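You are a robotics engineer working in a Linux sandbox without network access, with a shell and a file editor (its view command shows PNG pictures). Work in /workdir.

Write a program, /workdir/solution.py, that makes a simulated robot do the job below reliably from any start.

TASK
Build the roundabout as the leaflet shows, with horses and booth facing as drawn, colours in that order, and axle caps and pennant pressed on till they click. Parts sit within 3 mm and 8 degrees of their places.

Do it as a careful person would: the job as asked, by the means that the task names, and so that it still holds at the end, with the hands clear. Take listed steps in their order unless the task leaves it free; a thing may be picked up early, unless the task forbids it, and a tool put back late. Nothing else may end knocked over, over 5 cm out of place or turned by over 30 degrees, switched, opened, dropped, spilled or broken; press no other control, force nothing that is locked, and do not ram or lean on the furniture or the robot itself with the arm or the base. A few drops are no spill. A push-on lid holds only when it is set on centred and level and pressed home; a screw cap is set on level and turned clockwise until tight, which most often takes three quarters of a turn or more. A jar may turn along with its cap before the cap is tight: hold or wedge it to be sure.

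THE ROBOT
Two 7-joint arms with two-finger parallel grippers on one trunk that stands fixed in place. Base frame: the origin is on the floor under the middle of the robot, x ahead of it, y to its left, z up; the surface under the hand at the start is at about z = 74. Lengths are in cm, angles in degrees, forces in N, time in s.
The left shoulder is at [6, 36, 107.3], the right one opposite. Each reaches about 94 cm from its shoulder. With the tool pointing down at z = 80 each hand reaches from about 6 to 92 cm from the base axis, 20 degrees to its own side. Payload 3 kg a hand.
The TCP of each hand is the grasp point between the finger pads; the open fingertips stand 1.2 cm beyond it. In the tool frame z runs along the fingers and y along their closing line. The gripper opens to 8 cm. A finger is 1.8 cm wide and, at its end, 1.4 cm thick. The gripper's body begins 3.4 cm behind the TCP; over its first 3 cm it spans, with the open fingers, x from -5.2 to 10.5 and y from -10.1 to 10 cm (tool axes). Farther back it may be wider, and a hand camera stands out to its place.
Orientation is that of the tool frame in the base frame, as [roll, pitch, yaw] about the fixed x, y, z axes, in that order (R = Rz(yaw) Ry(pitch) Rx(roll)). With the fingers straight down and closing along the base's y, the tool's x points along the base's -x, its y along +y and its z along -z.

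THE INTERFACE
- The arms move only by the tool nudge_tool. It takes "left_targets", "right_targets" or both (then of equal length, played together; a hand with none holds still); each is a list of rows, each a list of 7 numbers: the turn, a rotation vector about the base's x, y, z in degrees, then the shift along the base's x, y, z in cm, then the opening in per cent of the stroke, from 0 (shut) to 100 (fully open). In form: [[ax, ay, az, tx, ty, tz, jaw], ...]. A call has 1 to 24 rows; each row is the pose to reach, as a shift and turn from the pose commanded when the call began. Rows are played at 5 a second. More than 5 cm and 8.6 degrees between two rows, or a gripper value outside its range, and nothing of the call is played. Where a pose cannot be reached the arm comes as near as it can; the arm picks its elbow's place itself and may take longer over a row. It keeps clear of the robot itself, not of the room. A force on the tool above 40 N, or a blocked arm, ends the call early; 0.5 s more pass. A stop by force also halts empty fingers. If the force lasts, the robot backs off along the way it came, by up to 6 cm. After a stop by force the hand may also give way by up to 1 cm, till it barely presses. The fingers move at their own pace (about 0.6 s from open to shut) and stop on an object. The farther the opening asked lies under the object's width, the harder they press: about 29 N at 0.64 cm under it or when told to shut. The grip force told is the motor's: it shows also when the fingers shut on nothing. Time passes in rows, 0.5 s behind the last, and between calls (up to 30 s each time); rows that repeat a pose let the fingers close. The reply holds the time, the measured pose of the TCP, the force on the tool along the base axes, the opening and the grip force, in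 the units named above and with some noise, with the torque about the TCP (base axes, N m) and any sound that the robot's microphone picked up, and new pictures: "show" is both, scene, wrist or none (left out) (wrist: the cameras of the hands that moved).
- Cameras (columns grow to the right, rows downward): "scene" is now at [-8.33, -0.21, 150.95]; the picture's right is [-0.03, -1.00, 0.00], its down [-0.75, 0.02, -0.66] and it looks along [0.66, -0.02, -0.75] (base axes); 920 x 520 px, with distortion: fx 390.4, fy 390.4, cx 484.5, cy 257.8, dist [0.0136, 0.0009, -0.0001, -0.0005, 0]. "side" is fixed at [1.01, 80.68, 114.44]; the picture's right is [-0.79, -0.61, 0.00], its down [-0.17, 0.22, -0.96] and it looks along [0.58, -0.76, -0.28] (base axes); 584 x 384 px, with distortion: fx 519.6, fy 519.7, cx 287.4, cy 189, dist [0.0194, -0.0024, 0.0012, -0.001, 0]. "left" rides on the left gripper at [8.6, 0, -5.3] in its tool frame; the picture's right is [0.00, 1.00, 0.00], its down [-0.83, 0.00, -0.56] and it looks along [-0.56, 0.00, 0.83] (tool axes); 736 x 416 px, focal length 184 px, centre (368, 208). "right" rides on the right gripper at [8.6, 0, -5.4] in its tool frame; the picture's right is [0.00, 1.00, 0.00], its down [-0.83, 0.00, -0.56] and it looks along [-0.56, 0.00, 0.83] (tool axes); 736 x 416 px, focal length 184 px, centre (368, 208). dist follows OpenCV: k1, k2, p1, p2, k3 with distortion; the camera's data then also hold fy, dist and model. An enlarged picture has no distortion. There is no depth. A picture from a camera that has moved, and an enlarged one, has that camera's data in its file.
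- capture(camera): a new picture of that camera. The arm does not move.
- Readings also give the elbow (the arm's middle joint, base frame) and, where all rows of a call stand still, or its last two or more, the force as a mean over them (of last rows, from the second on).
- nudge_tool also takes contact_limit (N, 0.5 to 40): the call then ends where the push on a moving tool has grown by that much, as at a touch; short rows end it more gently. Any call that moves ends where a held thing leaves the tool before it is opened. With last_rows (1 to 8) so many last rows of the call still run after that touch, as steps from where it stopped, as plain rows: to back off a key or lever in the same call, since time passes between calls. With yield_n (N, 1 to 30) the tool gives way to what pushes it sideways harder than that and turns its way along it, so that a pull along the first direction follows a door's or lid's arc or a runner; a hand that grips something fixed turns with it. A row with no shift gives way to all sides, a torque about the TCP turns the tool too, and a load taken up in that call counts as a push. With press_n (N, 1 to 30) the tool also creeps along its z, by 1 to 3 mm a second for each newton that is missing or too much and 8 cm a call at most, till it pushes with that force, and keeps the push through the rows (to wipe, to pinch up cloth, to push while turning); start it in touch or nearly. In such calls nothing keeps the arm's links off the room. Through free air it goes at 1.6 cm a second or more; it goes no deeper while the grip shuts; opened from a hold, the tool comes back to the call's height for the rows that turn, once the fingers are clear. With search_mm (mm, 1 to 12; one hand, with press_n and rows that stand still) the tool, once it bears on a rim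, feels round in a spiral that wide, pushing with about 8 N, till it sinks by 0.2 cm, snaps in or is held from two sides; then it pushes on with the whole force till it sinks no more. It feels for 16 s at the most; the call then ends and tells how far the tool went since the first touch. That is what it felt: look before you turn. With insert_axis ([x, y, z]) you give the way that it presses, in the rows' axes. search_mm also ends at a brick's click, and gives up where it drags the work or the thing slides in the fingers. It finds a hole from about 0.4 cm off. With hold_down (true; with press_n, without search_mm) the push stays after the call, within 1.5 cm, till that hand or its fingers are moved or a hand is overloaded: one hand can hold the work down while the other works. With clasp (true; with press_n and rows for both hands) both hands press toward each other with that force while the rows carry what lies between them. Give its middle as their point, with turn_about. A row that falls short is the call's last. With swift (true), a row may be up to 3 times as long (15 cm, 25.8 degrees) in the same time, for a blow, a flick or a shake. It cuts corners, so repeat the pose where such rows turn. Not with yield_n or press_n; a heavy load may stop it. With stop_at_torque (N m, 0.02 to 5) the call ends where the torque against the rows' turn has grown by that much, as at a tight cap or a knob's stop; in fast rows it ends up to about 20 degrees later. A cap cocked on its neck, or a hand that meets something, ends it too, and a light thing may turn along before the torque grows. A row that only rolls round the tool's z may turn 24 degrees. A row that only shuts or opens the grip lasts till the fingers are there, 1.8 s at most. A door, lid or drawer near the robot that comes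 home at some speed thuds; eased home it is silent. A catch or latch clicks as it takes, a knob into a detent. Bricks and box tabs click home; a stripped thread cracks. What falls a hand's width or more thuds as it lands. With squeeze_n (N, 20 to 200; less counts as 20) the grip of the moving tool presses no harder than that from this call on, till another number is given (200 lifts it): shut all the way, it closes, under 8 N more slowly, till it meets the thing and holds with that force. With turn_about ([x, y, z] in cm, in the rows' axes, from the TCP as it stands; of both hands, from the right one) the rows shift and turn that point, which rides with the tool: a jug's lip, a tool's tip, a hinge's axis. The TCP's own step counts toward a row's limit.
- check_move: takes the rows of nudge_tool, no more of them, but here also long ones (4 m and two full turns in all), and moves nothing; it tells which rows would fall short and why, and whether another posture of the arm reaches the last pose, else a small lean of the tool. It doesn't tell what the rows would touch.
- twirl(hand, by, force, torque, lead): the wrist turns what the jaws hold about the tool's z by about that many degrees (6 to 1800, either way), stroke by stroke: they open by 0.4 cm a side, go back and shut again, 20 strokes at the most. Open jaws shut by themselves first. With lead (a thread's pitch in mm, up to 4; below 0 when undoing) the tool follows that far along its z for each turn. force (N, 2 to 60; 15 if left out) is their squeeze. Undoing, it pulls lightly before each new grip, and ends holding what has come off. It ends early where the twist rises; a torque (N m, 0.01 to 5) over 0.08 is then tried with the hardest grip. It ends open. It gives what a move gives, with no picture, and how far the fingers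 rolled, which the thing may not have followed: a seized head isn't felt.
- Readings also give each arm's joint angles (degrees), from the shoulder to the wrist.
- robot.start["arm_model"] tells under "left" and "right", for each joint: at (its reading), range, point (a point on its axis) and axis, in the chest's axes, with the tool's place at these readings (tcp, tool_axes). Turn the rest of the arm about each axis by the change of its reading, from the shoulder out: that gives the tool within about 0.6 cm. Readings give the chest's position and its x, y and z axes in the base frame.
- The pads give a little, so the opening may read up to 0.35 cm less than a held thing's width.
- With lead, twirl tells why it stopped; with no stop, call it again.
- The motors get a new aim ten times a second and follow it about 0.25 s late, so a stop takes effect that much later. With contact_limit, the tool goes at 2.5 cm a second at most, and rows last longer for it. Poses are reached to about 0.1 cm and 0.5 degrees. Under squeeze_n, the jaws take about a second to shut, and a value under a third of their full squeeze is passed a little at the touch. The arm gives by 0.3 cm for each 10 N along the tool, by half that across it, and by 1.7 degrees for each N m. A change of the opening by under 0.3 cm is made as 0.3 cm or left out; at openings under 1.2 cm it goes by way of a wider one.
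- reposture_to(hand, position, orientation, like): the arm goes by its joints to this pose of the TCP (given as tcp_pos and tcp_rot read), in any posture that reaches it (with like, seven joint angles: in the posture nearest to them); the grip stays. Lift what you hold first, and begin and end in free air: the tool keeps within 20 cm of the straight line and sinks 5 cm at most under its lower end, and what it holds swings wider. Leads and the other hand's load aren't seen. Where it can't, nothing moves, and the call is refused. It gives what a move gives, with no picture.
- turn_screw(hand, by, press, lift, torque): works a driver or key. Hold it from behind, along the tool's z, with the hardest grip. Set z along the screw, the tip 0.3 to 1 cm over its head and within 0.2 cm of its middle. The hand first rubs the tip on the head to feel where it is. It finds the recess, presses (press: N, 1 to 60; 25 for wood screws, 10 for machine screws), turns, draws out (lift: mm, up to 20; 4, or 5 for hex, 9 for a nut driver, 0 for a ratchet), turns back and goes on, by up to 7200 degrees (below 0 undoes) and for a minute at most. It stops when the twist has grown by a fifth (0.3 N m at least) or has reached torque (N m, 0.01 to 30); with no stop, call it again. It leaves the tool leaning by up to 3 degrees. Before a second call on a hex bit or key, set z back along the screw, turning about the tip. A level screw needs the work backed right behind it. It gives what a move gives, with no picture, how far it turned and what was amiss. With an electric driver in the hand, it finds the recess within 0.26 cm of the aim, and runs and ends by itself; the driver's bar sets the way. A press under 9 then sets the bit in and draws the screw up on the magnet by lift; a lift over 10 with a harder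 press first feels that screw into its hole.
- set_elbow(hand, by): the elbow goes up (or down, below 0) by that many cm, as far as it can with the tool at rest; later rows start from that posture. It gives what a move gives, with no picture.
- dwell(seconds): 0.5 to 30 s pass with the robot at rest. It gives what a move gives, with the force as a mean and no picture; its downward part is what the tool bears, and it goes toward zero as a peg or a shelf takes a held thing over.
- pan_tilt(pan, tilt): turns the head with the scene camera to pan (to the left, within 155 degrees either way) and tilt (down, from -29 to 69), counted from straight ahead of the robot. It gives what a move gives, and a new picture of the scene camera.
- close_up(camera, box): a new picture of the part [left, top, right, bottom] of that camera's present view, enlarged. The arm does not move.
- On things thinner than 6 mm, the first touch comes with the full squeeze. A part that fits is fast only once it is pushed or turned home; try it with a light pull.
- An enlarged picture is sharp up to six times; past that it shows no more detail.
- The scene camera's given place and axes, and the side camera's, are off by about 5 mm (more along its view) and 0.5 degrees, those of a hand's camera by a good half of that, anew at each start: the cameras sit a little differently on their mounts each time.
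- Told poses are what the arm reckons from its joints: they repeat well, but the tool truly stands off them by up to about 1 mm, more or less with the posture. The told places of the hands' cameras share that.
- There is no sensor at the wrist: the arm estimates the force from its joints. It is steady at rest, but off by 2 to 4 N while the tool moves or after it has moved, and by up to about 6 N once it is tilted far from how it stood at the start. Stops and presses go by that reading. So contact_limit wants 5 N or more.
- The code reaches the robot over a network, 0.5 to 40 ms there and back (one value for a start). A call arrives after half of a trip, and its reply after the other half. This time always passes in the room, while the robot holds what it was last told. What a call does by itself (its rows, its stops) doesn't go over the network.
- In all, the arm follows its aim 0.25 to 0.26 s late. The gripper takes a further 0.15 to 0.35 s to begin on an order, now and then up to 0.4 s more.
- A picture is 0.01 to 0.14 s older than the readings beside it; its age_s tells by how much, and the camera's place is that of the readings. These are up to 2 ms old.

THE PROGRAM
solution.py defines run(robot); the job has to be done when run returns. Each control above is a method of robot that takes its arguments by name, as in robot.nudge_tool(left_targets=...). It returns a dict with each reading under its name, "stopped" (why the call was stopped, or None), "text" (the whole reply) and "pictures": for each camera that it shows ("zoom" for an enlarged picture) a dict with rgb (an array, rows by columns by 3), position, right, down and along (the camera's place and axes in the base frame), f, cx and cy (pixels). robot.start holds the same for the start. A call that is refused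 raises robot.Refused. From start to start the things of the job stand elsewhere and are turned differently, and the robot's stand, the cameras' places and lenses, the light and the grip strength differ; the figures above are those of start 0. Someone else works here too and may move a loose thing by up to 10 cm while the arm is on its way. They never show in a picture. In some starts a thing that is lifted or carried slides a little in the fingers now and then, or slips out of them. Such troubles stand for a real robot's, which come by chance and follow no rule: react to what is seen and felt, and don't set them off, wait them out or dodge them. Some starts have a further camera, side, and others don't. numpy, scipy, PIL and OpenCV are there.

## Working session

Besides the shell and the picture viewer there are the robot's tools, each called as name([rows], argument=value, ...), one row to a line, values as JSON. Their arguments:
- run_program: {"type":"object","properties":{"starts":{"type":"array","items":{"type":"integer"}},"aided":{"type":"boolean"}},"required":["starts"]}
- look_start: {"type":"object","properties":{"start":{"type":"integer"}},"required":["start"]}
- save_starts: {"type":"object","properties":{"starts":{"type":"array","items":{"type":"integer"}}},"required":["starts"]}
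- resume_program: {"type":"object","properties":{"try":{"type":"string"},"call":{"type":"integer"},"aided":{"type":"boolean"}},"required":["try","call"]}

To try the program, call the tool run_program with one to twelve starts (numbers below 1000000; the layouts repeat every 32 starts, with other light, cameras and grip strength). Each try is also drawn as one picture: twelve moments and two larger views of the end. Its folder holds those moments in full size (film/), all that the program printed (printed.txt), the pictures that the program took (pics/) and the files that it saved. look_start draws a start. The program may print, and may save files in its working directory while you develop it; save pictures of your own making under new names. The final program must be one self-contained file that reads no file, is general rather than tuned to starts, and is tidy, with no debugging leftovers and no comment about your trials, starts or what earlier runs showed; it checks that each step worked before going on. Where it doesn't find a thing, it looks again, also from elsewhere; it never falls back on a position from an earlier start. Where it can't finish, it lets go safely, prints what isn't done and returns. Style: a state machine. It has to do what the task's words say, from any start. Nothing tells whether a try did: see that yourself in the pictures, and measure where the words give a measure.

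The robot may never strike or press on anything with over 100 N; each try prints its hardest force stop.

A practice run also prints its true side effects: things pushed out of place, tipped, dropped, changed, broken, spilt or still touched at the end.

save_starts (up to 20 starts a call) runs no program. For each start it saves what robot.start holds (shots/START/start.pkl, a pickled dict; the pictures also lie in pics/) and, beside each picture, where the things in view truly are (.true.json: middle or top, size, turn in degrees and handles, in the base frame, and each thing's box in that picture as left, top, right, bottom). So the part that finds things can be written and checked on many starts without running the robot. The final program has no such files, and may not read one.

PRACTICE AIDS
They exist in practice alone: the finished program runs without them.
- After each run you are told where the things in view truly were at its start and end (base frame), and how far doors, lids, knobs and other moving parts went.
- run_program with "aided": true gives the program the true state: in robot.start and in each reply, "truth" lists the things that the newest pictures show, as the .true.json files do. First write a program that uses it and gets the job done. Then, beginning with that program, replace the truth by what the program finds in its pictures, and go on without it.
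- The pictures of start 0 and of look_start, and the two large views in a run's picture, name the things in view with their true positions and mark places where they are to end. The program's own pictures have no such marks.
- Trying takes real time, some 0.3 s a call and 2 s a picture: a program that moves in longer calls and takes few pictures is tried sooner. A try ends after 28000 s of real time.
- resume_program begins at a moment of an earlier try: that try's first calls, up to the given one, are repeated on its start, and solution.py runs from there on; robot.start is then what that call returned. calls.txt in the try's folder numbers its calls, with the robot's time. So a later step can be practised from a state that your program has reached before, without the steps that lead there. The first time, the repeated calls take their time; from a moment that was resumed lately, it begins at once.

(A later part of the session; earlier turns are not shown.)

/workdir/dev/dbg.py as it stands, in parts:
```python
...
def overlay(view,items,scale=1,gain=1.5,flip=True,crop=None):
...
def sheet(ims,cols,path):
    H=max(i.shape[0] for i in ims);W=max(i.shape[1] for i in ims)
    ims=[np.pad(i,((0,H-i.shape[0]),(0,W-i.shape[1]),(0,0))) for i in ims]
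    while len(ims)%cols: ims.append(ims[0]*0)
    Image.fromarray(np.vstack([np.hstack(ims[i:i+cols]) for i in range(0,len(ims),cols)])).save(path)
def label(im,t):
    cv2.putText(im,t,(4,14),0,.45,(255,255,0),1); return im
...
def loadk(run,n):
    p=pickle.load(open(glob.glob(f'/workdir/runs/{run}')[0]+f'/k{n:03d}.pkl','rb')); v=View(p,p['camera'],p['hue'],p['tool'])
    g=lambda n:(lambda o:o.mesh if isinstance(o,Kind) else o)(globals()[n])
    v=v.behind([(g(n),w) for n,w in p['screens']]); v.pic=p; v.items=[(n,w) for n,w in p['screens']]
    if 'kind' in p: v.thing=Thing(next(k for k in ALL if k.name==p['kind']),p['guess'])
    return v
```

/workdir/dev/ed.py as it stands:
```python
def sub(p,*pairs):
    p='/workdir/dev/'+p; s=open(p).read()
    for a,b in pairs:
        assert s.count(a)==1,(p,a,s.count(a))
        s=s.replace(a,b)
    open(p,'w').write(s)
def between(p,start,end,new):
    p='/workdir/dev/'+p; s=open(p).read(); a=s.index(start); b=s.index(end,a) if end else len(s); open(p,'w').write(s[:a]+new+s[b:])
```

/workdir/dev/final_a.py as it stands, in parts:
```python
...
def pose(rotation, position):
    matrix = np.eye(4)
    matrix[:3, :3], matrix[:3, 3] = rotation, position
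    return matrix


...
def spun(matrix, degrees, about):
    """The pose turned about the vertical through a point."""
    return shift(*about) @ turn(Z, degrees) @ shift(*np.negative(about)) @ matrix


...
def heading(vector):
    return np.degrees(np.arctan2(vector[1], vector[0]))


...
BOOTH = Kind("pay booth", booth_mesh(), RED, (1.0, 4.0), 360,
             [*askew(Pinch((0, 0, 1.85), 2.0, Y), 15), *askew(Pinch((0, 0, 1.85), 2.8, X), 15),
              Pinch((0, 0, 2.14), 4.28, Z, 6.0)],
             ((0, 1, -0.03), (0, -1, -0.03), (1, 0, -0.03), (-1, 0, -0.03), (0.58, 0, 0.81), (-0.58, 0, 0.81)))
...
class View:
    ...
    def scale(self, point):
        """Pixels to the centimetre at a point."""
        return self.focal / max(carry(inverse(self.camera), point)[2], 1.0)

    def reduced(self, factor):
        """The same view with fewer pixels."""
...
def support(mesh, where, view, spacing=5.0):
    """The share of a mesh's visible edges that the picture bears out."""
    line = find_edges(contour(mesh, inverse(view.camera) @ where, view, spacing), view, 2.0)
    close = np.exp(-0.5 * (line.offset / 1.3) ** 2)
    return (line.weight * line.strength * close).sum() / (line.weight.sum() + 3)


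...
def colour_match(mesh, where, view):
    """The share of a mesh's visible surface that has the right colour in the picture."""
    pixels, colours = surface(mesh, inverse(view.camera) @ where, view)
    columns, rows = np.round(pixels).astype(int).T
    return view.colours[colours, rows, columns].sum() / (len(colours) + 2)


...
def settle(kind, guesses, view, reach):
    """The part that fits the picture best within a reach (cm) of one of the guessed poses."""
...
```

```bash
cd /workdir/dev; cat src/f_arm.py; cat x_dev.py; cat env.py dbg.py
```

```text
# ---------------------------------------------------------------------------------------------
# Arms
# ---------------------------------------------------------------------------------------------

STROKE, WRIST_LENGTH = 8.0, 20.7
STRAIGHT_ELBOW, JOINT_MARGIN = 27.0, 6.0
FINGERS_DOWN = turn(Y, 180)


def hand_pose(position, yaw=0.0, lean=0.0):
    """Fingers down, the camera looking toward the yaw; a lean over zero lowers the camera."""
    return shift(*position) @ turn(Z, yaw) @ turn(Y, -lean) @ FINGERS_DOWN


def hand_yaw(tool):
    return heading(tool[:3, 1]) - 90.0


class Kinematics:
    """The arm's joints as robot.start tells them; works on many postures at once."""

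    def __init__(self, start, side):
        model = start["arm_model"][side]
        chest = pose(np.array(start["chest axes"]).T, start["chest position"])
        self.points = carry(chest, model["point"])
        self.axes = unit(np.array(model["axis"]) @ chest[:3, :3].T)
        self.tool = chest @ pose(np.array(model["tool_axes"]).T, model["tcp"])
        self.told, self.limits = np.array(model["at"]), np.array(model["range"])
        self.shoulder = self.points[0]
        self.sense = np.sign(self.axes[0, 2])

    def forward(self, joints):
        """The tool's pose, and a point and the axis of each joint."""
        frame = np.tile(np.eye(4), (len(joints), 1, 1))
        points, axes = [], []
        for point, axis, angle in zip(self.points, self.axes, np.radians(joints - self.told).T):
            points.append(frame[:, :3, :3] @ point + frame[:, :3, 3])
            axes.append(frame[:, :3, :3] @ axis)
            step = np.tile(np.eye(4), (len(joints), 1, 1))
            step[:, :3, :3] = Rotation.from_rotvec(angle[:, None] * axis).as_matrix()
            step[:, :3, 3] = point - step[:, :3, :3] @ point
            frame = frame @ step
        return frame @ self.tool, np.stack(points, 1), np.stack(axes, 1)

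    def bearing(self, position):
        return heading((np.asarray(position) - self.shoulder).T)

    def wrist_turn(self, tool):
        """The hand's yaw, counted on the branch that the last joint's range allows."""
        middle = self.bearing(tool[:3, 3]) - self.sense * self.limits[6].mean()
        return middle + wrapped(hand_yaw(tool) - middle)

    def seed(self, tool):
        """The plain posture, elbow up, from which a pose is sought."""
        bearing = self.bearing(tool[:3, 3] - WRIST_LENGTH * tool[:3, 2])
        swing = self.sense * bearing / 2
        return [swing, 15, swing, 115, 0, 45, self.sense * (bearing - self.wrist_turn(tool))]

    def links(self, joints):
        """The middles of balls that fill the wrist, the elbow and the forearm with its inward bulge."""
        _, points, axes = self.forward(joints)
        elbow, wrist, hand = points[:, 3], points[:, 5], points[:, 6]
        back = axes[:, 4] * np.sign(((elbow - wrist) * axes[:, 4]).sum(1, keepdims=True))
        return np.stack([hand, (hand + wrist) / 2, elbow - 4.5 * axes[:, 3], elbow + 4.5 * axes[:, 3],
                         *(wrist + along * back for along in range(0, 36, 5)),
                         *(wrist + along * back + 6.5 * self.sense * axes[:, 5] for along in (0, 6, 12))], 1)

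    def solve(self, tools, seeds=None, rounds=14):
        """Joint angles for the poses, and by how much each pose is missed. The elbow swings
        out of its plain place where that keeps a joint off its limit."""
        tools = np.array(tools)
        joints = np.array([self.seed(tool) for tool in tools] if seeds is None else seeds, float)
        for _ in range(rounds):
            reached, points, axes = self.forward(joints)
            spin = Rotation.from_matrix(tools[:, :3, :3] @ reached[:, :3, :3].transpose(0, 2, 1))
            miss = np.concatenate([tools[:, :3, 3] - reached[:, :3, 3], 20 * spin.as_rotvec()], 1)
            slopes = np.concatenate([np.cross(axes, reached[:, None, :3, 3] - points), 20 * axes], 2)
            back = np.radians(np.clip(joints, *(self.limits + (JOINT_MARGIN, -JOINT_MARGIN)).T) - joints)[..., None]
            damping = 2.0 + 400.0 * (back != 0)
            gram = slopes @ slopes.transpose(0, 2, 1) + damping * np.eye(7)
            step = np.degrees(np.linalg.solve(gram, slopes @ miss[..., None] + damping * back))[..., 0]
            joints += step / np.maximum(1, np.abs(step).max(1, keepdims=True) / 20)
        return joints, length(miss)


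class Slipped(Exception):
    """What a hand held has left its fingers."""


class Arm:
    """One arm with its gripper and its hand camera."""

    def __init__(self, robot, side):
        self.robot, self.side = robot, side
        self.kinematics = Kinematics(robot.start, side)
        self.jaw, self.clicked = STROKE, False
        self.offset = np.eye(4)     # from the base frame as this arm reckons it to the common one
        self.park = hand_pose((40, 33 * np.sign(self.kinematics.shoulder[1]), 122))
        self.read(robot.start)
        self.aim = self.tool        # the pose that the motors were last given
        self.free_moves = 0         # since a stop last left that pose in doubt
        self.mount = inverse(self.tool) @ told_camera(robot.start["pictures"][side])
        self.table_hue = None

    def read(self, reply):
        side = self.side
        spin = Rotation.from_euler("xyz", reply[f"{side}_tcp_rot"], degrees=True)
        self.tool = self.offset @ pose(spin.as_matrix(), reply[f"{side}_tcp_pos"])
        self.joints = np.array(reply[f"{side}_joint angles"])
        self.opening = reply[f"{side}_opening"]
        self.force = np.array(reply[f"{side}_force"])
        self.stopped = reply["stopped"]
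        self.clicked |= any(word in (reply.get("heard") or "") for word in ("snap", "click"))
        if self.stopped:
            self.aim, self.free_moves = self.tool, 0
            if "left the tool" in self.stopped:
                raise Slipped

    def rows(self, tools):
        return {f"{self.side}_targets": [[*map(float, np.roll(difference(self.aim, tool), 3)), 100 * self.jaw / STROKE]
                                         for tool in tools]}

    def reaches(self, tool):
        """Whether the robot finds that the arm can go straight to a pose."""
        return "every row is in reach" in self.robot.check_move(**self.rows([tool]))["text"]

    def swing(self, tool, joints):
        """Goes by the joints to a pose in a given posture; tells whether it got there."""
        angles = Rotation.from_matrix(tool[:3, :3]).as_euler("xyz", degrees=True)
        try:
            self.read(self.robot.reposture_to(hand=self.side, position=(inverse(self.offset) @ tool)[:3, 3].tolist(),
                                              orientation=angles.tolist(), like=joints.tolist()))
        except self.robot.Refused:
            return False
        arrived = not self.stopped and distance(tool, self.tool) < 0.3
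        self.aim = tool if arrived else self.tool
        return arrived

    def grip(self, jaw):
        self.move(self.aim, jaw=jaw, rest=4)

    @property
    def fingers(self):
        return [(FINGER, self.tool @ where) for where in finger_poses(self.opening)]

    def move(self, tool, jaw=None, stride=4.5, rest=1, **options):
        """Goes straight to a pose and rests there for some rows; tells whether it got there."""
        self.jaw = self.jaw if jaw is None else float(np.clip(jaw, 0, STROKE))
        step = difference(self.aim, tool)
        count = int(np.ceil(max(length(step[:3]) / stride, length(step[3:]) / 8.0, 1e-3)))
        way = [nudged(self.aim, step * index / count) for index in range(1, count + 1)] + [tool] * rest
        while way:
            batch, way = way[:24], way[24:]
            self.read(self.robot.nudge_tool(**self.rows(batch), **options))
            if self.stopped or "press_n" in options or distance(batch[-1], self.tool) > 0.4:
                self.aim, self.free_moves = self.tool, 0
                return False
            self.aim = batch[-1]
        self.free_moves += 1
        self.aim = nudged(tool, difference(tool, self.tool) / min(self.free_moves, 4))
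        return True

    def look(self, points, margin):
        """A picture of the hand camera, enlarged so that it just shows the points and a margin (cm)."""
        whole = View(self.robot.start["pictures"][self.side], self.tool @ self.mount)
        picture = self.robot.close_up(camera=self.side, box=zoom_box(whole, points, margin))["pictures"]["zoom"]
        return View(picture, self.tool @ self.mount, self.table_hue, self.tool)


def zoom_box(view, points, margin):
    """The part of a view, of the view's own shape, that holds the points and a margin (cm)."""
    local = carry(inverse(view.camera), np.reshape(points, (-1, 3)))
    pixels, border = view.pixels(local), margin * view.focal / np.maximum(local[:, 2:], 1)
    low, high = (np.clip(edge, 0, view.size) for edge in ((pixels - border).min(0), (pixels + border).max(0)))
    half = view.size / 2 * np.clip(((high - low) / view.size).max(), 1 / 6, 1)
    middle = np.clip((low + high) / 2, half, view.size - half)
    return [int(round(edge)) for edge in (*(middle - half), *(middle + half))]


# ---- development only ----
import pickle,time,traceback
np.set_printoptions(precision=2,suppress=True,linewidth=200)
_log=open('log.txt','w'); _n=[0]; _calls=[0]; _job=[None]
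def LOG(*a): print(*a,file=_log,flush=True)
def _ov(view,items,name,text=''):
    im=np.clip(view.rgb.astype(np.float32)*1.3,0,255).astype(np.uint8)
    for mesh,T in items:
        for p in contour(mesh,inverse(view.camera)@T,view,5).pixels:
            x,y=int(round(p[0])),int(round(p[1])); im[y:y+1,x:x+1]=(0,255,0)
    im=np.ascontiguousarray(im[::-1,::-1]) if view.tool is not None else im
    _n[0]+=1; cv2.putText(im,f'{_n[0]} {name} {text}',(4,16),0,.55,(255,255,0),2)
    cv2.imwrite(f'v{_n[0]:03d}_{name}.jpg',im[...,::-1],[1,90]); return _n[0]
def _keep(view,name,**k):
    names={id(v):n for n,v in globals().items() if isinstance(v,Mesh)}; names.update({id(v.mesh):n for n,v in globals().items() if isinstance(v,Kind)})
    pickle.dump(dict(rgb=view.rgb,f=view.focal,cx=view.centre[0]+.5,cy=view.centre[1]+.5,camera=view.camera,tool=view.tool,hue=view.table_hue,screens=[(names[id(m)],view.camera@w) for m,w in view.screens],**k),open(name+'.pkl','wb'))
def _wrapfit(name):
    f=globals()[name]
    def g(thing,view,*a,**k):
        r=f(thing,view,*a,**k); n=_ov(view,[r.item],name,f'{thing.kind.name} {r.score:.2f}'); _keep(view,f'k{n:03d}',kind=thing.kind.name,guess=thing.pose,found=r.pose)
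        LOG(f'   #{n} {name} {thing.kind.name} {r.score:.2f} moved',difference(thing.pose,r.pose),'at',r.pose[:3,3],f'yaw {heading(r.pose[:,0]):.1f} tilt {tilt(r.pose):.1f}','' if r.faced or name=='refit' else 'UNFACED'); return r
    globals()[name]=g
for _f in('relocate','refit'): _wrapfit(_f)
_prop=prop
def prop(kind,view,pixel,known,guesses=()):
    t=time.process_time(); r=_prop(kind,view,pixel,known,guesses); n=''
    if len(guesses): n=_ov(view,[r.item],'prop',f'{kind.name} {r.score:.2f}'); _keep(view,f'k{n:03d}',kind=kind.name,guess=guesses[0],found=r.pose)
    LOG(f'   #{n} prop {kind.name} {r.score:.2f} middle',r.middle,f'tilt {tilt(r.pose):.0f} ({time.process_time()-t:.0f}s)'); return r
_detect=detect
def detect(view,wanted,known):
    r=_detect(view,wanted,known); n=_ov(view,[t.item for t in r],'detect'); _keep(view.behind(known),f'k{n:03d}',wanted=[k.name for k in wanted])
    LOG(f'   #{n} detect {len(r)}/{len(wanted)}',[(t.kind.name,round(float(t.score),2),t.middle[:2].round(1).tolist(),round(tilt(t.pose)),*['propped']*t.propped) for t in r if t.score<.75 or len(wanted)<9]); return r
_track=track
def track(items,screens,view,spread):
    step,sc=_track(items,screens,view,spread); o=items[0][1]; M=nudged(o,step)@inverse(o); v=view.behind(screens+[(m,M@w) for m,w in items])
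    n=_ov(v,[(m,M@w) for m,w in items],'seat'); _keep(view.behind(screens),f'k{n:03d}',guess=o,found=M@o)
    LOG(f'   #{n} seat',step,f'{sc:.2f}'); return step,sc
def _wrapstate(name):
    f=getattr(Job,name)
    def g(self):
        _job[0]=self; t=time.process_time(); r=f(self); p=self.plan; x=''
        if p and name in('choose','approach') and r in(State.APPROACH,State.GRASP): x=f'{p.thing.kind.name} {p.arm.side} {"seat" if p.seated else "table"} c{p.cost:.1f} w{p.width}{" SKEW%d"%p.skew if p.skew else ""} pick {p.pick[:3,3]} y{wrapped(hand_yaw(p.pick)):.0f} l{lean_of(p.pick):.0f} place {p.place[:3,3]} y{wrapped(hand_yaw(p.place)):.0f} l{lean_of(p.place):.0f}'
        if name in('carry','release','check') and r in(State.LOWER,State.CHECK,State.CHOOSE): return r
        if p and name in('grasp','lower','press'): x=f'open {p.arm.opening} F {p.arm.force} off {difference(p.place,p.arm.tool)[:3] if name!="grasp" else ""}'
        if name=='calibrate': x=[(a.mount[:3,3],a.offset[:3,3]) for a in self.arms]
        if name=='rehearse': x=[t.kind.name for t in self.errands]
        LOG(f'[{_calls[0]}] {name}->{r.name}',x,f'({time.process_time()-t:.1f}s)'); return r
    setattr(Job,name,g)
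for _s in State:
    if _s is not State.DONE: _wrapstate(_s.name.lower())
NAMES={'idler gear':IDLER,'red crank wheel':CRANK,'roundabout deck':DECK,'purple striped drum':PURPLE_DRUM,'red striped drum':RED_DRUM,'striped canopy':CANOPY,'thrust collar':COLLAR,'large gear':GEAR,'pay booth':BOOTH,'red horse':RED_HORSE,'teal horse':TEAL_HORSE,'yellow horse':YELLOW_HORSE,'axle cap':CAP}
class _Spy:
    def __init__(s,r): s.r=r; s.start=r.start; s.Refused=r.Refused; s.keys=set(r.start); s.wall=99; s.said=set()
    def __getattr__(s,n):
        def f(**k):
            _calls[0]+=1
            try: r=getattr(s.r,n)(**k)
            except s.Refused as e: LOG(f'   call {_calls[0]} {n} REFUSED',e,k.get('hand'),np.round(k.get('position',0))); raise
            if n=='check_move' and 'every row' not in r['text']: LOG('   check:',r['text'][:150])
            if n!='check_move':
                new={a:b for a,b in r.items() if a not in s.keys and a not in('pictures','truth','text','stopped') and not any(w in a for w in('joints allow','mean force','stopped in','stops so far'))}
                if r['stopped'] or new and n in('nudge_tool','reposture_to'): LOG(f'   call {_calls[0]}:',(r['stopped'] or '')[:70],new,[(r[a+'_tcp_pos'],r[a+'_force']) for a in('left','right') if a+'_targets' in k])
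            j=_job[0]
            if j and j.site and 'right_elbow' in r:
                w=MAP_CORNER[1]+CELL*np.argmax(j.site.clutter[400]<200); s.wall=min(s.wall,r['right_elbow'][1]-w)
            if 'truth' in r and j and j.site:
                for t in r['truth']:
                    c=np.array(t['centre']); k=NAMES.get(t['name'])
                    if k and j.site.loose and not any(o.kind is k and length((o.middle-c)[:2])<1.0 or (j.held is o and o.kind is k) for o in [*j.site.loose,*j.site.fitted.values()]) and (t['name'],*c.round()) not in s.said:
                        s.said.add((t['name'],*c.round())); LOG(f'   TRUTH call {_calls[0]}: {t["name"]} at',c,'unknown')
            return r
        return f
def run(robot):
    spy=_Spy(robot)
    try: Job(spy).run()
    except Exception: LOG(traceback.format_exc()); raise
    finally: LOG('elbow-wall',spy.wall,'cpu',time.process_time())
import glob as _g
for _f in sorted(_g.glob('/workdir/dev/src/[a-x]_*.py'))+['/workdir/dev/dbg.py']:
    exec(compile(open(_f).read(),_f,'exec'))
import pickle,glob,os,sys,time,json
from PIL import Image
np.set_printoptions(precision=3,suppress=True,linewidth=170)
def overlay(view,items,scale=1,gain=1.5,flip=True,crop=None):
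    im=np.clip(view.rgb.astype(np.float32)*gain,0,255).astype(np.uint8)
    im=cv2.resize(im,None,fx=scale,fy=scale,interpolation=cv2.INTER_CUBIC)
    for mesh,T in items:
        l=contour(mesh,inverse(view.camera)@T,view,4/scale)
        for p in (l.pixels+.5)*scale-.5:
            x,y=int(round(p[0])),int(round(p[1]))
            im[y:y+1,x:x+1]=(0,255,0)
    if crop is not None:
        im=im[:,max(0,im.shape[1]//2-crop*scale//2):im.shape[1]//2+crop*scale//2]
    return np.ascontiguousarray(im[::-1,::-1] if flip else im)
def sheet(ims,cols,path):
    H=max(i.shape[0] for i in ims);W=max(i.shape[1] for i in ims)
    ims=[np.pad(i,((0,H-i.shape[0]),(0,W-i.shape[1]),(0,0))) for i in ims]
    while len(ims)%cols: ims.append(ims[0]*0)
    Image.fromarray(np.vstack([np.hstack(ims[i:i+cols]) for i in range(0,len(ims),cols)])).save(path)
def label(im,t):
    cv2.putText(im,t,(4,14),0,.45,(255,255,0),1); return im
def loadv(path,mount=None,shade=None):
    p=pickle.load(open(path,'rb'))
    cam=p['camera'] if mount is None else p['tool']@mount
    v=View(p,cam,shade,p['tool']); v.pic=p
    if shade is None: v.table_hue=v.commonest_hue()
    return v
NAMES={'idler gear':IDLER,'red crank wheel':CRANK,'roundabout deck':DECK,'purple striped drum':PURPLE_DRUM,'red striped drum':RED_DRUM,'striped canopy':CANOPY,'thrust collar':COLLAR,'large gear':GEAR,'pay booth':BOOTH,'red horse':RED_HORSE,'teal horse':TEAL_HORSE,'yellow horse':YELLOW_HORSE,'axle cap':CAP}
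ALL=[BOOTH,COLLAR,GEAR,IDLER,CRANK,CAP,CAP,DECK,RED_HORSE,RED_HORSE,TEAL_HORSE,TEAL_HORSE,YELLOW_HORSE,YELLOW_HORSE,PURPLE_DRUM,RED_DRUM,CANOPY,PENNANT]
def truth(s):
    out={}
    for f in glob.glob(f'/workdir/shots/{s%32}/**/*.true.json',recursive=True):
        d=json.load(open(f))
        for t in (d if isinstance(d,list) else d.get('things',d)): out[t['name'],tuple(t['centre'])]=t
    return list(out.values())
def loadk(run,n):
    p=pickle.load(open(glob.glob(f'/workdir/runs/{run}')[0]+f'/k{n:03d}.pkl','rb')); v=View(p,p['camera'],p['hue'],p['tool'])
    g=lambda n:(lambda o:o.mesh if isinstance(o,Kind) else o)(globals()[n])
    v=v.behind([(g(n),w) for n,w in p['screens']]); v.pic=p; v.items=[(n,w) for n,w in p['screens']]
    if 'kind' in p: v.thing=Thing(next(k for k in ALL if k.name==p['kind']),p['guess'])
    return v
```

```bash
cd /workdir/runs/041_start920402; ls; sed -n 36,80p calls.txt | cut -c1-220; ls pics | sed -n 60,200p | tr '\n' ' '
```

```text
calls.txt
film
film.png
pics
printed.txt
solution.py
36 45.4 s reposture_to
37 45.4 s close_up
38 76.2 s nudge_tool
39 79.7 s reposture_to
40 80.9 s nudge_tool
41 84.5 s reposture_to
42 86.0 s nudge_tool
43 86.1 s check_move
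44 86.1 s close_up
45 87.7 s nudge_tool
46 89.3 s nudge_tool
47 91.0 s nudge_tool
48 92.1 s nudge_tool
49 92.2 s close_up
50 93.3 s nudge_tool
51 96.5 s reposture_to
52 99.6 s nudge_tool
53 99.7 s check_move
54 99.7 s close_up
55 100.9 s nudge_tool
56 102.8 s nudge_tool
57 104.9 s nudge_tool
58 106.8 s nudge_tool
59 108.7 s nudge_tool
60 108.7 s close_up
61 110.4 s nudge_tool
62 113.0 s reposture_to
63 115.7 s reposture_to
64 116.9 s nudge_tool
65 120.1 s reposture_to
66 122.5 s nudge_tool
67 122.5 s check_move
68 122.5 s close_up
69 124.8 s nudge_tool
70 126.7 s reposture_to
71 130.3 s nudge_tool
72 130.3 s close_up
73 132.0 s nudge_tool
74 133.9 s reposture_to
75 137.8 s nudge_tool
76 137.9 s check_move
77 137.9 s close_up
78 139.5 s nudge_tool
79 141.1 s nudge_tool
80 143.0 s nudge_tool
117_zoom.png 121_zoom.json 121_zoom.png 129_zoom.json 129_zoom.png 135_zoom.json 135_zoom.png 140_zoom.json 140_zoom.png 141_zoom.json 141_zoom.png 151_zoom.json 151_zoom.png 158_zoom.json 158_zoom.png 163_zoom.json 163_zoom.png 169_zoom.json 169_zoom.png 170_zoom.json 170_zoom.png 180_zoom.json 180_zoom.png 188_zoom.json 188_zoom.png 194_zoom.json 194_zoom.png 199_zoom.json 199_zoom.png 200_zoom.json 200_zoom.png 209_zoom.json 209_zoom.png 215_zoom.json 215_zoom.png 221_zoom.json 221_zoom.png 226_zoom.json 226_zoom.png 227_zoom.json 227_zoom.png 236_zoom.json 236_zoom.png 243_zoom.json 243_zoom.png 248_zoom.json 248_zoom.png 253_zoom.json 253_zoom.png 254_zoom.json 254_zoom.png 256_zoom.json 256_zoom.png 257_zoom.json 257_zoom.png 265_zoom.json 265_zoom.png 271_zoom.json 271_zoom.png 277_zoom.json 277_zoom.png 289_zoom.json 289_zoom.png 290_zoom.json 290_zoom.png 298_zoom.json 298_zoom.png 306_zoom.json 306_zoom.png 311_zoom.json 311_zoom.png 317_zoom.json 317_zoom.png 318_zoom.json 318_zoom.png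 327_zoom.json 327_zoom.png 333_zoom.json 333_zoom.png 338_zoom.json 338_zoom.png 345_zoom.json 345_zoom.png 346_zoom.json 346_zoom.png 349_zoom.json 349_zoom.png 354_zoom.json 354_zoom.png 360_zoom.json 360_zoom.png 365_zoom.json 365_zoom.png 372_zoom.json 372_zoom.png 373_zoom.json 373_zoom.png 376_zoom.json 376_zoom.png 380_zoom.json 380_zoom.png 386_zoom.json 386_zoom.png 392_zoom.json 392_zoom.png 398_zoom.json 398_zoom.png 399_zoom.json 399_zoom.png 402_zoom.json 402_zoom.png 407_zoom.json 407_zoom.png 414_zoom.json 414_zoom.png 419_zoom.json 419_zoom.png 425_zoom.json 425_zoom.png 431_zoom.json 431_zoom.png 439_zoom.json 439_zoom.png 444_zoom.json 444_zoom.png 449_zoom.json 449_zoom.png 450_zoom.json 450_zoom.png 453_zoom.json 453_zoom.png 458_zoom.json 458_zoom.png 465_zoom.json 465_zoom.png 470_zoom.json 470_zoom.png 476_zoom.json 476_zoom.png 477_zoom.json 477_zoom.png 
```

```bash
cd /workdir/dev; python - <<'E'
from ed import *
sub('x_dev.py',("import pickle,time,traceback","import pickle,time,traceback,resource"),
("f'({time.process_time()-t:.1f}s)'); return r\n    setattr","f'({time.process_time()-t:.1f}s {resource.getrusage(resource.RUSAGE_SELF).ru_maxrss//1024}MB)'); return r\n    setattr"))
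E
./build.sh x_dev.py; grep -n "MB)" x_dev.py | cut -c1-200; cat src/g_relief.py
```

```text
49:        LOG(f'[{_calls[0]}] {name}->{r.name}',x,f'({time.process_time()-t:.1f}s {resource.getrusage(resource.RUSAGE_SELF).ru_maxrss//1024}MB)'); return r


# ---------------------------------------------------------------------------------------------
# What stands in the hands' way: maps of heights over the table's plan
# ---------------------------------------------------------------------------------------------

CELL, MAP_CORNER, MAP_SHAPE = 0.1, np.array([10.0, -80.0]), np.array([1100, 1500])
WALL_HEIGHT, LEAFLET_HEIGHT = 300.0, 28.0
LINK_RADIUS = 6.5


def cells(points):
    index = ((points[..., :2] - MAP_CORNER) / CELL).astype(int)
    return np.clip(index[..., 0], 0, MAP_SHAPE[0] - 1), np.clip(index[..., 1], 0, MAP_SHAPE[1] - 1)


def disc(radius):
    return cv2.getStructuringElement(cv2.MORPH_ELLIPSE, (2 * round(radius) + 1,) * 2)


def relief(items, margin, headroom):
    """The heights of meshes at their poses, widened and raised by margins."""
    heights = np.zeros(MAP_SHAPE, np.float32)
    for mesh, where in items:
        points = carry(where, mesh.points(0.12))
        np.maximum.at(heights, cells(points), points[:, 2].astype(np.float32))
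    return cv2.dilate(heights, disc(margin / CELL)) + np.float32(headroom)


def overhang(heights, poses, points):
    """By how much each pose has to rise so that the points, fixed in it, clear the heights."""
    points, rises = points.astype(np.float32), [np.zeros(0)]
    poses = np.array(poses, np.float32).reshape(-1, 4, 4)
    for first in range(0, len(poses), 200):
        some = poses[first:first + 200]
        placed = points @ some[:, :3, :3].transpose(0, 2, 1) + some[:, None, :3, 3]
        rises.append((heights[cells(placed)] - placed[..., 2]).max(1))
    return np.concatenate(rises)


class Skyline:
    """Heights, widened so that a travelling hand and its arm keep well clear of them."""

    def __init__(self, heights):
        things = np.where(heights < WALL_HEIGHT, np.maximum(heights, TABLE_HEIGHT), TABLE_HEIGHT)
        self.hand = np.maximum(cv2.dilate(things, disc(1.5 / CELL)) + 1, heights)
        coarse = heights.reshape(MAP_SHAPE[0] // 10, 10, -1, 10).max((1, 3))
        ball = LINK_RADIUS ** 2 - np.add.outer(*[(10 * CELL * np.arange(-7, 8)) ** 2] * 2)
        self.arm = grey_dilation(coarse, footprint=ball > 0, structure=np.sqrt(np.abs(ball)))

    def touches(self, links):
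        rows, columns = cells(links)
        return self.arm[rows // 10, columns // 10] >= links[..., 2]


def largest(mask):
    """The largest connected part of a mask, without its thin ends."""
    mask = cv2.morphologyEx(mask.astype(np.uint8), cv2.MORPH_OPEN, disc(2))
    count, labels, stats, _ = cv2.connectedComponentsWithStats(mask, connectivity=4)
    return labels == 1 + stats[1:, cv2.CC_STAT_AREA].argmax() if count > 1 else mask > 0


def bare_table(view):
    """The pixels that show nothing but the table: a stretch of its hue with no edge across it, and
    what adjoins that in about the same brightness. A leaflet can have its hue, but is brighter."""
    light = view.shades[..., 1]
    plain = cv2.blur(length(view.hues - np.float32(view.table_hue)), (3, 3)) < 0.11
    slope = np.hypot(*np.gradient(cv2.GaussianBlur(light, (0, 0), 1.2)))
    even = largest(plain & (slope < max(0.014, 3.5 * np.median(slope))))
    small = [cv2.resize(image, None, fx=0.1, fy=0.1, interpolation=cv2.INTER_AREA)
             for image in (light * even, even.astype(np.float32))]
    total, count = (cv2.GaussianBlur(image, (0, 0), 4.0) for image in small)
    excess = light - cv2.resize(total / (count + 1e-6), tuple(view.size))
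    return largest(plain & (excess > -0.4) & (even | (excess < 0.12)))


def clutter(view, known):
    """The heights of what the head sees on the table besides the known pixels, and of the wall.

    Each such thing is taken to rise from its near edge as a leaflet does, and to keep under the
    line of sight to its far edge."""
    step = 4 * CELL
    xs, ys = (corner + step * (np.arange(count // 4) + 0.5) for corner, count in zip(MAP_CORNER, MAP_SHAPE))
    pixels = view.project(np.stack(np.broadcast_arrays(xs[:, None], ys, TABLE_HEIGHT), -1))
    seen = view.shows(pixels, 4)
    bare = (sample((bare_table(view) | known).astype(np.float32), pixels) > 0.5) & seen
    bare = cv2.morphologyEx(bare.astype(np.uint8), cv2.MORPH_CLOSE, np.ones((2, 2))) > 0
    near = np.maximum.accumulate(np.where(bare, xs[:, None], -np.inf))
    far = np.minimum.accumulate(np.where(bare, xs[:, None], np.inf)[::-1])[::-1]
    heights = np.minimum(1.5 + 1.8 * (xs[:, None] - near), 1.5 + 1.2 * (far - xs[:, None]))
    heights = np.where(bare, 0, np.where(np.isinf(near), -TABLE_HEIGHT, np.minimum(heights, LEAFLET_HEIGHT)))
    heights = cv2.morphologyEx(heights.astype(np.float32), cv2.MORPH_CLOSE, np.ones((1, 11)))
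    table = np.flatnonzero(bare.sum(0) * step > 8)
    heights[:, :table[0] + 2], heights[:, table[-1]:] = WALL_HEIGHT, heights[:, table[-1], None]
    return TABLE_HEIGHT + cv2.resize(heights, tuple(MAP_SHAPE[::-1]), interpolation=cv2.INTER_NEAREST)
```

run_program(starts=[920402,725786,535419], aided=true)

```text
start 920402: the program ran to its end; ended at 912 s after 587 calls; force stops 0; side effects: none; picture: runs/042_start920402/film.png
truly, at the start (base frame, cm): thrust collar middle [69.8, 34.6, 74.4], turned -103.0 degrees; large gear middle [53.0, 16.0, 75.2], turned -61.0 degrees; idler gear middle [83.5, -6.2, 74.5], turned -80.0 degrees; red crank wheel middle [58.9, -8.7, 75.5], turned -94.0 degrees; pay booth middle [62.1, 16.5, 76.1], turned 10.0 degrees; roundabout deck middle [73.2, 24.4, 75.0], turned 87.0 degrees; red horse middle [53.1, -16.3, 75.9], turned -157.0 degrees; teal horse middle [57.9, -18.0, 75.9], turned -100.0 degrees; yellow horse middle [73.7, -12.2, 75.9], turned 84.0 degrees; red horse middle [83.8, 21.5, 75.9], turned -90.0 degrees; teal horse middle [64.0, 8.1, 75.9], turned 164.0 degrees; yellow horse middle [89.3, -34.1, 75.9], turned -37.0 degrees; purple striped drum middle [72.1, -23.6, 75.1], turned 18.0 degrees; red striped drum middle [82.6, -12.3, 75.1], turned 125.0 degrees; striped canopy middle [78.2, -38.0, 75.3], turned 110.0 degrees; axle cap middle [77.9, -14.8, 74.5], turned -21.0 degrees
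truly, at the end (base frame, cm): thrust collar middle [74.7, 8.0, 76.4], turned 123.0 degrees; large gear middle [74.7, 8.0, 78.0], turned -90.0 degrees; idler gear middle [74.7, 2.5, 77.3], turned -90.0 degrees; red crank wheel middle [74.7, -0.6, 78.3], turned -90.0 degrees; pay booth middle [79.1, -0.3, 78.1], turned 90.0 degrees; roundabout deck middle [74.7, 8.0, 80.2], turned 90.0 degrees; red horse middle [79.3, 8.0, 81.3], turned 90.0 degrees; teal horse middle [72.4, 4.0, 81.3], turned -30.0 degrees; yellow horse middle [77.1, 4.0, 81.3], turned 30.0 degrees; red horse middle [70.1, 7.9, 81.3], turned -90.0 degrees; teal horse middle [77.0, 12.0, 81.3], turned 150.0 degrees; yellow horse middle [72.4, 11.9, 81.3], turned -150.0 degrees; purple striped drum middle [74.7, 8.0, 82.3], turned 150.0 degrees; red striped drum middle [74.7, 8.0, 84.5], turned 150.0 degrees; striped canopy middle [74.7, 8.0, 86.9], turned -135.0 degrees; axle cap middle [74.7, 2.5, 78.5], turned 8.0 degrees
The roundabout is built.

start 725786: the program ran to its end; ended at 1179 s after 767 calls; force stops 0; side effects: none; picture: runs/042_start725786/film.png
truly, at the start (base frame, cm): thrust collar middle [69.8, 20.0, 74.4], turned -2.0 degrees; large gear middle [56.7, 19.6, 75.2], turned 2.0 degrees; idler gear middle [54.5, 0.9, 74.5], turned 119.0 degrees; red crank wheel middle [79.7, -11.4, 75.5], turned 26.0 degrees; pay booth middle [60.2, -35.9, 76.1], turned 18.0 degrees; roundabout deck middle [77.7, 31.5, 75.0], turned -19.0 degrees; red horse middle [84.6, 6.8, 75.9], turned 101.0 degrees; teal horse middle [78.2, -34.5, 75.9], turned 130.0 degrees; yellow horse middle [48.3, -3.6, 75.9], turned -96.0 degrees; red horse middle [79.4, -6.5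, 75.9], turned 3.0 degrees; teal horse middle [48.5, 7.2, 75.9], turned 19.0 degrees; yellow horse middle [56.7, -14.8, 75.9], turned -112.0 degrees; purple striped drum middle [55.1, -28.7, 75.1], turned 145.0 degrees; red striped drum middle [86.0, -13.8, 75.1], turned 179.0 degrees; striped canopy middle [72.6, -23.7, 75.3], turned -113.0 degrees; axle cap middle [56.8, 6.9, 74.5], turned -154.0 degrees
truly, at the end (base frame, cm): thrust collar middle [69.7, 8.0, 76.4], turned 132.0 degrees; large gear middle [69.7, 8.0, 78.0], turned -150.0 degrees; idler gear middle [69.7, 2.5, 77.3], turned 0.0 degrees; red crank wheel middle [69.7, -0.6, 78.3], turned -90.0 degrees; pay booth middle [74.1, -0.3, 78.1], turned -90.0 degrees; roundabout deck middle [69.7, 8.0, 80.2], turned 90.0 degrees; red horse middle [74.4, 8.1, 81.3], turned 90.0 degrees; teal horse middle [72.0, 12.0, 81.3], turned 150.0 degrees; yellow horse middle [72.1, 4.0, 81.3], turned 30.0 degrees; red horse middle [65.1, 7.9, 81.3], turned -90.0 degrees; teal horse middle [67.5, 3.9, 81.3], turned -30.0 degrees; yellow horse middle [67.4, 11.9, 81.3], turned -150.0 degrees; purple striped drum middle [69.7, 8.0, 82.3], turned 150.0 degrees; red striped drum middle [69.7, 8.0, 84.5], turned -150.0 degrees; striped canopy middle [69.7, 8.0, 86.9], turned -45.0 degrees; axle cap middle [69.7, 2.5, 78.5], turned -107.0 degrees
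The red horse slipped out of the fingers.
The roundabout is built.

start 535419: the program ran to its end; ended at 902 s after 591 calls; force stops 0; side effects: none; picture: runs/042_start535419/film.png
truly, at the start (base frame, cm): thrust collar middle [79.7, -2.5, 74.4], turned -177.0 degrees; large gear middle [43.3, 23.5, 75.2], turned -142.0 degrees; idler gear middle [77.2, 11.5, 74.5], turned 76.0 degrees; red crank wheel middle [78.2, -18.7, 75.5], turned -109.0 degrees; pay booth middle [51.8, -8.0, 76.1], turned 10.0 degrees; roundabout deck middle [68.1, 29.3, 75.0], turned 160.0 degrees; red horse middle [49.6, 12.2, 75.9], turned 3.0 degrees; teal horse middle [75.1, -6.6, 75.9], turned 170.0 degrees; yellow horse middle [45.9, -10.4, 75.9], turned 153.0 degrees; red horse middle [71.7, -19.4, 75.9], turned -71.0 degrees; teal horse middle [57.0, -20.0, 75.9], turned 102.0 degrees; yellow horse middle [49.8, -15.8, 75.9], turned 97.0 degrees; purple striped drum middle [65.2, -7.7, 75.1], turned -84.0 degrees; red striped drum middle [63.5, -21.3, 75.1], turned 47.0 degrees; striped canopy middle [88.1, -27.1, 75.3], turned -92.0 degrees; axle cap middle [55.2, 18.8, 74.5], turned -75.0 degrees
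truly, at the end (base frame, cm): thrust collar middle [64.7, 8.0, 76.4], turned 157.0 degrees; large gear middle [64.7, 8.0, 78.0], turned 150.0 degrees; idler gear middle [64.7, 2.5, 77.3], turned 0.0 degrees; red crank wheel middle [64.7, -0.6, 78.3], turned -90.0 degrees; pay booth middle [69.1, -0.3, 78.1], turned -89.0 degrees; roundabout deck middle [64.7, 8.0, 80.2], turned -30.0 degrees; red horse middle [69.3, 8.1, 81.3], turned 90.0 degrees; teal horse middle [62.5, 4.0, 81.3], turned -30.0 degrees; yellow horse middle [62.3, 11.9, 81.3], turned -149.0 degrees; red horse middle [60.1, 7.9, 81.3], turned -90.0 degrees; teal horse middle [67.0, 12.0, 81.3], turned 150.0 degrees; yellow horse middle [67.1, 4.1, 81.3], turned 30.0 degrees; purple striped drum middle [64.7, 8.0, 82.3], turned -30.0 degrees; red striped drum middle [64.7, 8.0, 84.5], turned 30.0 degrees; striped canopy middle [64.7, 8.0, 86.9], turned -180.0 degrees; axle cap middle [64.7, 2.5, 78.5], turned -60.0 degrees
The roundabout is built.
```

```bash
cd /workdir/runs; head -40 042_start920402/log.txt | cut -c1-230; for s in 920402 725786 535419; do grep -o "[0-9]*MB" 042_start$s/log.txt | uniq | tr '\n' ' '; echo; done
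```

```text
[11] survey->CALIBRATE  (4.0s 603MB)
   #1 detect 18/18 []
[37] calibrate->REHEARSE [(array([ 8.79, -0.04, -5.52]), array([-0.01,  0.02, -0.04])), (array([ 8.71,  0.02, -5.46]), array([ 0.01, -0.02, -0.04]))] (21.0s 603MB)
[37] rehearse->CHOOSE ['pennant'] (15.2s 603MB)
[37] choose->APPROACH pennant left table c15.4 w1.4 pick [ 66.58 -14.4   75.79] y-149 l-38 place [48.08  3.83 75.6 ] y171 l31 (0.3s 603MB)
   #2 relocate pennant 0.88 moved [-0.12 -0.04 -0.   -0.22 -0.47 -0.68] at [ 67.01 -14.11  74.69] yaw -59.9 tilt 90.3 
[44] approach->GRASP pennant left table c13.5 w1.4 pick [ 66.45 -14.44  75.78] y-150 l-38 place [48.08  3.83 75.6 ] y171 l31 (0.7s 603MB)
[48] grasp->CARRY open 1.3 F [-2.5 -1.4  0.3] off  (0.0s 603MB)
   #3 refit pennant 0.86 moved [-0.01 -0.02  0.01 -0.17  0.11  0.13] at [ 66.98 -14.1   76.69] yaw -59.9 tilt 90.1 
   #4 refit pennant 0.86 moved [-0.   -0.01 -0.   -0.17  0.05 -0.1 ] at [47.33  3.93 76.11] yaw -118.7 tilt 21.2 
[56] lower->RELEASE open 1.3 F [1.7 0.2 1.8] off [-0.01 -0.02  0.02] (0.0s 603MB)
   #5 relocate pennant 0.89 moved [-0.04 -0.06  0.    0.    0.   -3.64] at [47.25  3.86 74.  ] yaw -122.4 tilt 0.0 
[60] choose->APPROACH pay booth right seat c0.9 w2.0 pick [61.91 16.49 76.28] y-168 l-38 place [79.12 -0.41 78.28] y-90 l-38 (0.5s 603MB)
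   #6 relocate pay booth 0.95 moved [ 0.07 -0.06 -0.    0.    0.   -1.53] at [62.16 16.47 74.  ] yaw -170.0 tilt 0.0 UNFACED
   #7 relocate pay booth 0.81 moved [-0.05 -0.07 -0.    0.    0.   -0.09] at [62.11 16.4  74.  ] yaw -170.1 tilt 0.0 
[72] approach->CHOOSE  (1.9s 603MB)
[72] choose->APPROACH pay booth right seat c0.9 w2.0 pick [61.93 16.37 76.28] y-170 l-38 place [79.12 -0.41 78.28] y-90 l-38 (0.5s 603MB)
   #8 relocate pay booth 0.95 moved [0.05 0.08 0.   0.   0.   0.01] at [62.16 16.48 74.  ] yaw -170.1 tilt 0.0 
[77] approach->GRASP pay booth right seat c0.9 w2.0 pick [61.98 16.45 76.28] y-170 l-38 place [79.12 -0.41 78.28] y-90 l-38 (0.3s 603MB)
[81] grasp->CARRY open 2.09 F [2.1 0.7 0.5] off  (0.0s 603MB)
   #9 refit pay booth 0.95 moved [-0.   -0.01  0.    0.05 -0.08  0.06] at [62.22 16.47 76.  ] yaw -170.1 tilt 0.0 
   call 85 reposture_to REFUSED it found no way there; nothing moved right [79. -0. 98.]
   #10 refit pay booth 0.96 moved [-0.    0.01 -0.    0.01 -0.04 -0.03] at [79.09 -0.23 77.36] yaw -89.8 tilt 0.1 
   #11 seat [ 0.02 -0.04 -0.07  0.01 -0.08 -0.04] 0.94
   #12 refit pay booth 0.96 moved [ 0.    0.   -0.    0.05 -0.05 -0.02] at [79.15 -0.28 76.03] yaw -89.8 tilt 0.2 
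[97] lower->RELEASE open 2.09 F [0.3 1.4 0.4] off [ 0.01 -0.01  0.09] (0.1s 603MB)
   #13 relocate pay booth 0.94 moved [ 0.02 -0.04  0.    0.    0.    0.01] at [79.16 -0.32 75.94] yaw -89.8 tilt 0.0 
[101] choose->APPROACH thrust collar left seat c6.4 w1.8 pick [69.56 34.48 75.62] y-135 l-46 place [74.72  8.27 79.08] y90 l-46 (0.4s 603MB)
   #14 relocate thrust collar 0.79 moved [ 0.05 -0.02  0.    0.    0.   -0.67] at [69.79 34.64 74.  ] yaw -0.7 tilt 0.0 
[108] approach->GRASP thrust collar left seat c6.4 w1.8 pick [69.61 34.46 75.62] y-136 l-46 place [74.72  8.27 79.08] y90 l-46 (0.4s 603MB)
[112] grasp->CARRY open 1.67 F [-1.5  0.6  0.7] off  (0.0s 603MB)
   #15 refit thrust collar 0.83 moved [ 0.01 -0.03  0.02 -0.07  0.02  0.01] at [69.77 34.6  76.03] yaw -0.8 tilt 0.2 
   #16 refit thrust collar 0.83 moved [ 0.   -0.01  0.01  0.14  0.11  0.03] at [74.69  8.04 89.53] yaw -134.8 tilt 0.2 
   #17 seat [-0.1   0.1  -0.03  0.03 -0.01  0.03] 0.93
[124] lower->RELEASE open 1.67 F [ 1.8 -2.6  0.6] off [ 0.04 -0.    0.06] (0.0s 603MB)
   #18 relocate thrust collar 0.87 moved [-0.03  0.04 -0.    0.    0.   -0.08] at [74.63  8.15 75.97] yaw -134.9 tilt 0.0 
[128] choose->APPROACH large gear left seat c2.0 w1.8 pick [52.99 15.75 76.39] y-106 l-46 place [74.46  7.95 79.19] y-135 l-46 (1.2s 603MB)
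   #19 relocate large gear 0.85 moved [-0.01 -0.01  0.    0.    0.   -0.06] at [53.04 15.97 74.  ] yaw -1.0 tilt 0.0 
[134] approach->GRASP large gear left seat c2.0 w1.8 pick [52.97 15.74 76.39] y-106 l-46 place [74.46  7.95 79.19] y-135 l-46 (0.3s 603MB)
[138] grasp->CARRY open 1.71 F [-1.4  1.1 -0.6] off  (0.0s 603MB)
603MB 833MB 
379MB 393MB 448MB 525MB 
622MB 
```

```bash
cd /workdir/dev; cat > t70.py <<'E'
from env import *
ims=[]
for n in (6,7,8,13):
    v=loadk('042_start920402',n); t=v.thing
    for a in (0,180):
        s=settle(BOOTH,[spun(t.pose,a,t.middle)],v,1.0)
        small=v.reduced(24/v.scale(s.middle))
        print(n,a,round(s.score,3),'sup',support(BOOTH.mesh,s.pose,small,3.0).round(3),'col',colour_match(BOOTH.mesh,s.pose,small).round(3),s.pose[:3,3],heading(s.pose[:,0]))
        ims.append(label(overlay(v,[s.item],1,1.5,crop=400),f'{n} {a} {s.score:.2f}'))
sheet(ims,4,'s1.png')
E
python t70.py
```

```text
6 0 0.945 sup 0.938 col 0.957 [62.16  16.473 74.001] -170.00649999574728
6 180 0.945 sup 0.938 col 0.957 [62.16  16.473 74.001] 9.993114766938424
7 0 0.807 sup 0.808 col 0.806 [62.11  16.398 73.997] -170.09658655606546
7 180 0.846 sup 0.813 col 0.907 [62.109 16.401 73.996] 9.981316796822211
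8 0 0.946 sup 0.942 col 0.953 [62.157 16.48  73.997] -170.08553012381944
8 180 0.946 sup 0.942 col 0.953 [62.157 16.48  73.997] 9.914149200473092
13 0 0.939 sup 0.944 col 0.929 [79.162 -0.325 75.94 ] -89.8342754188477
13 180 0.939 sup 0.944 col 0.929 [79.162 -0.325 75.94 ] 90.16573806168132
```

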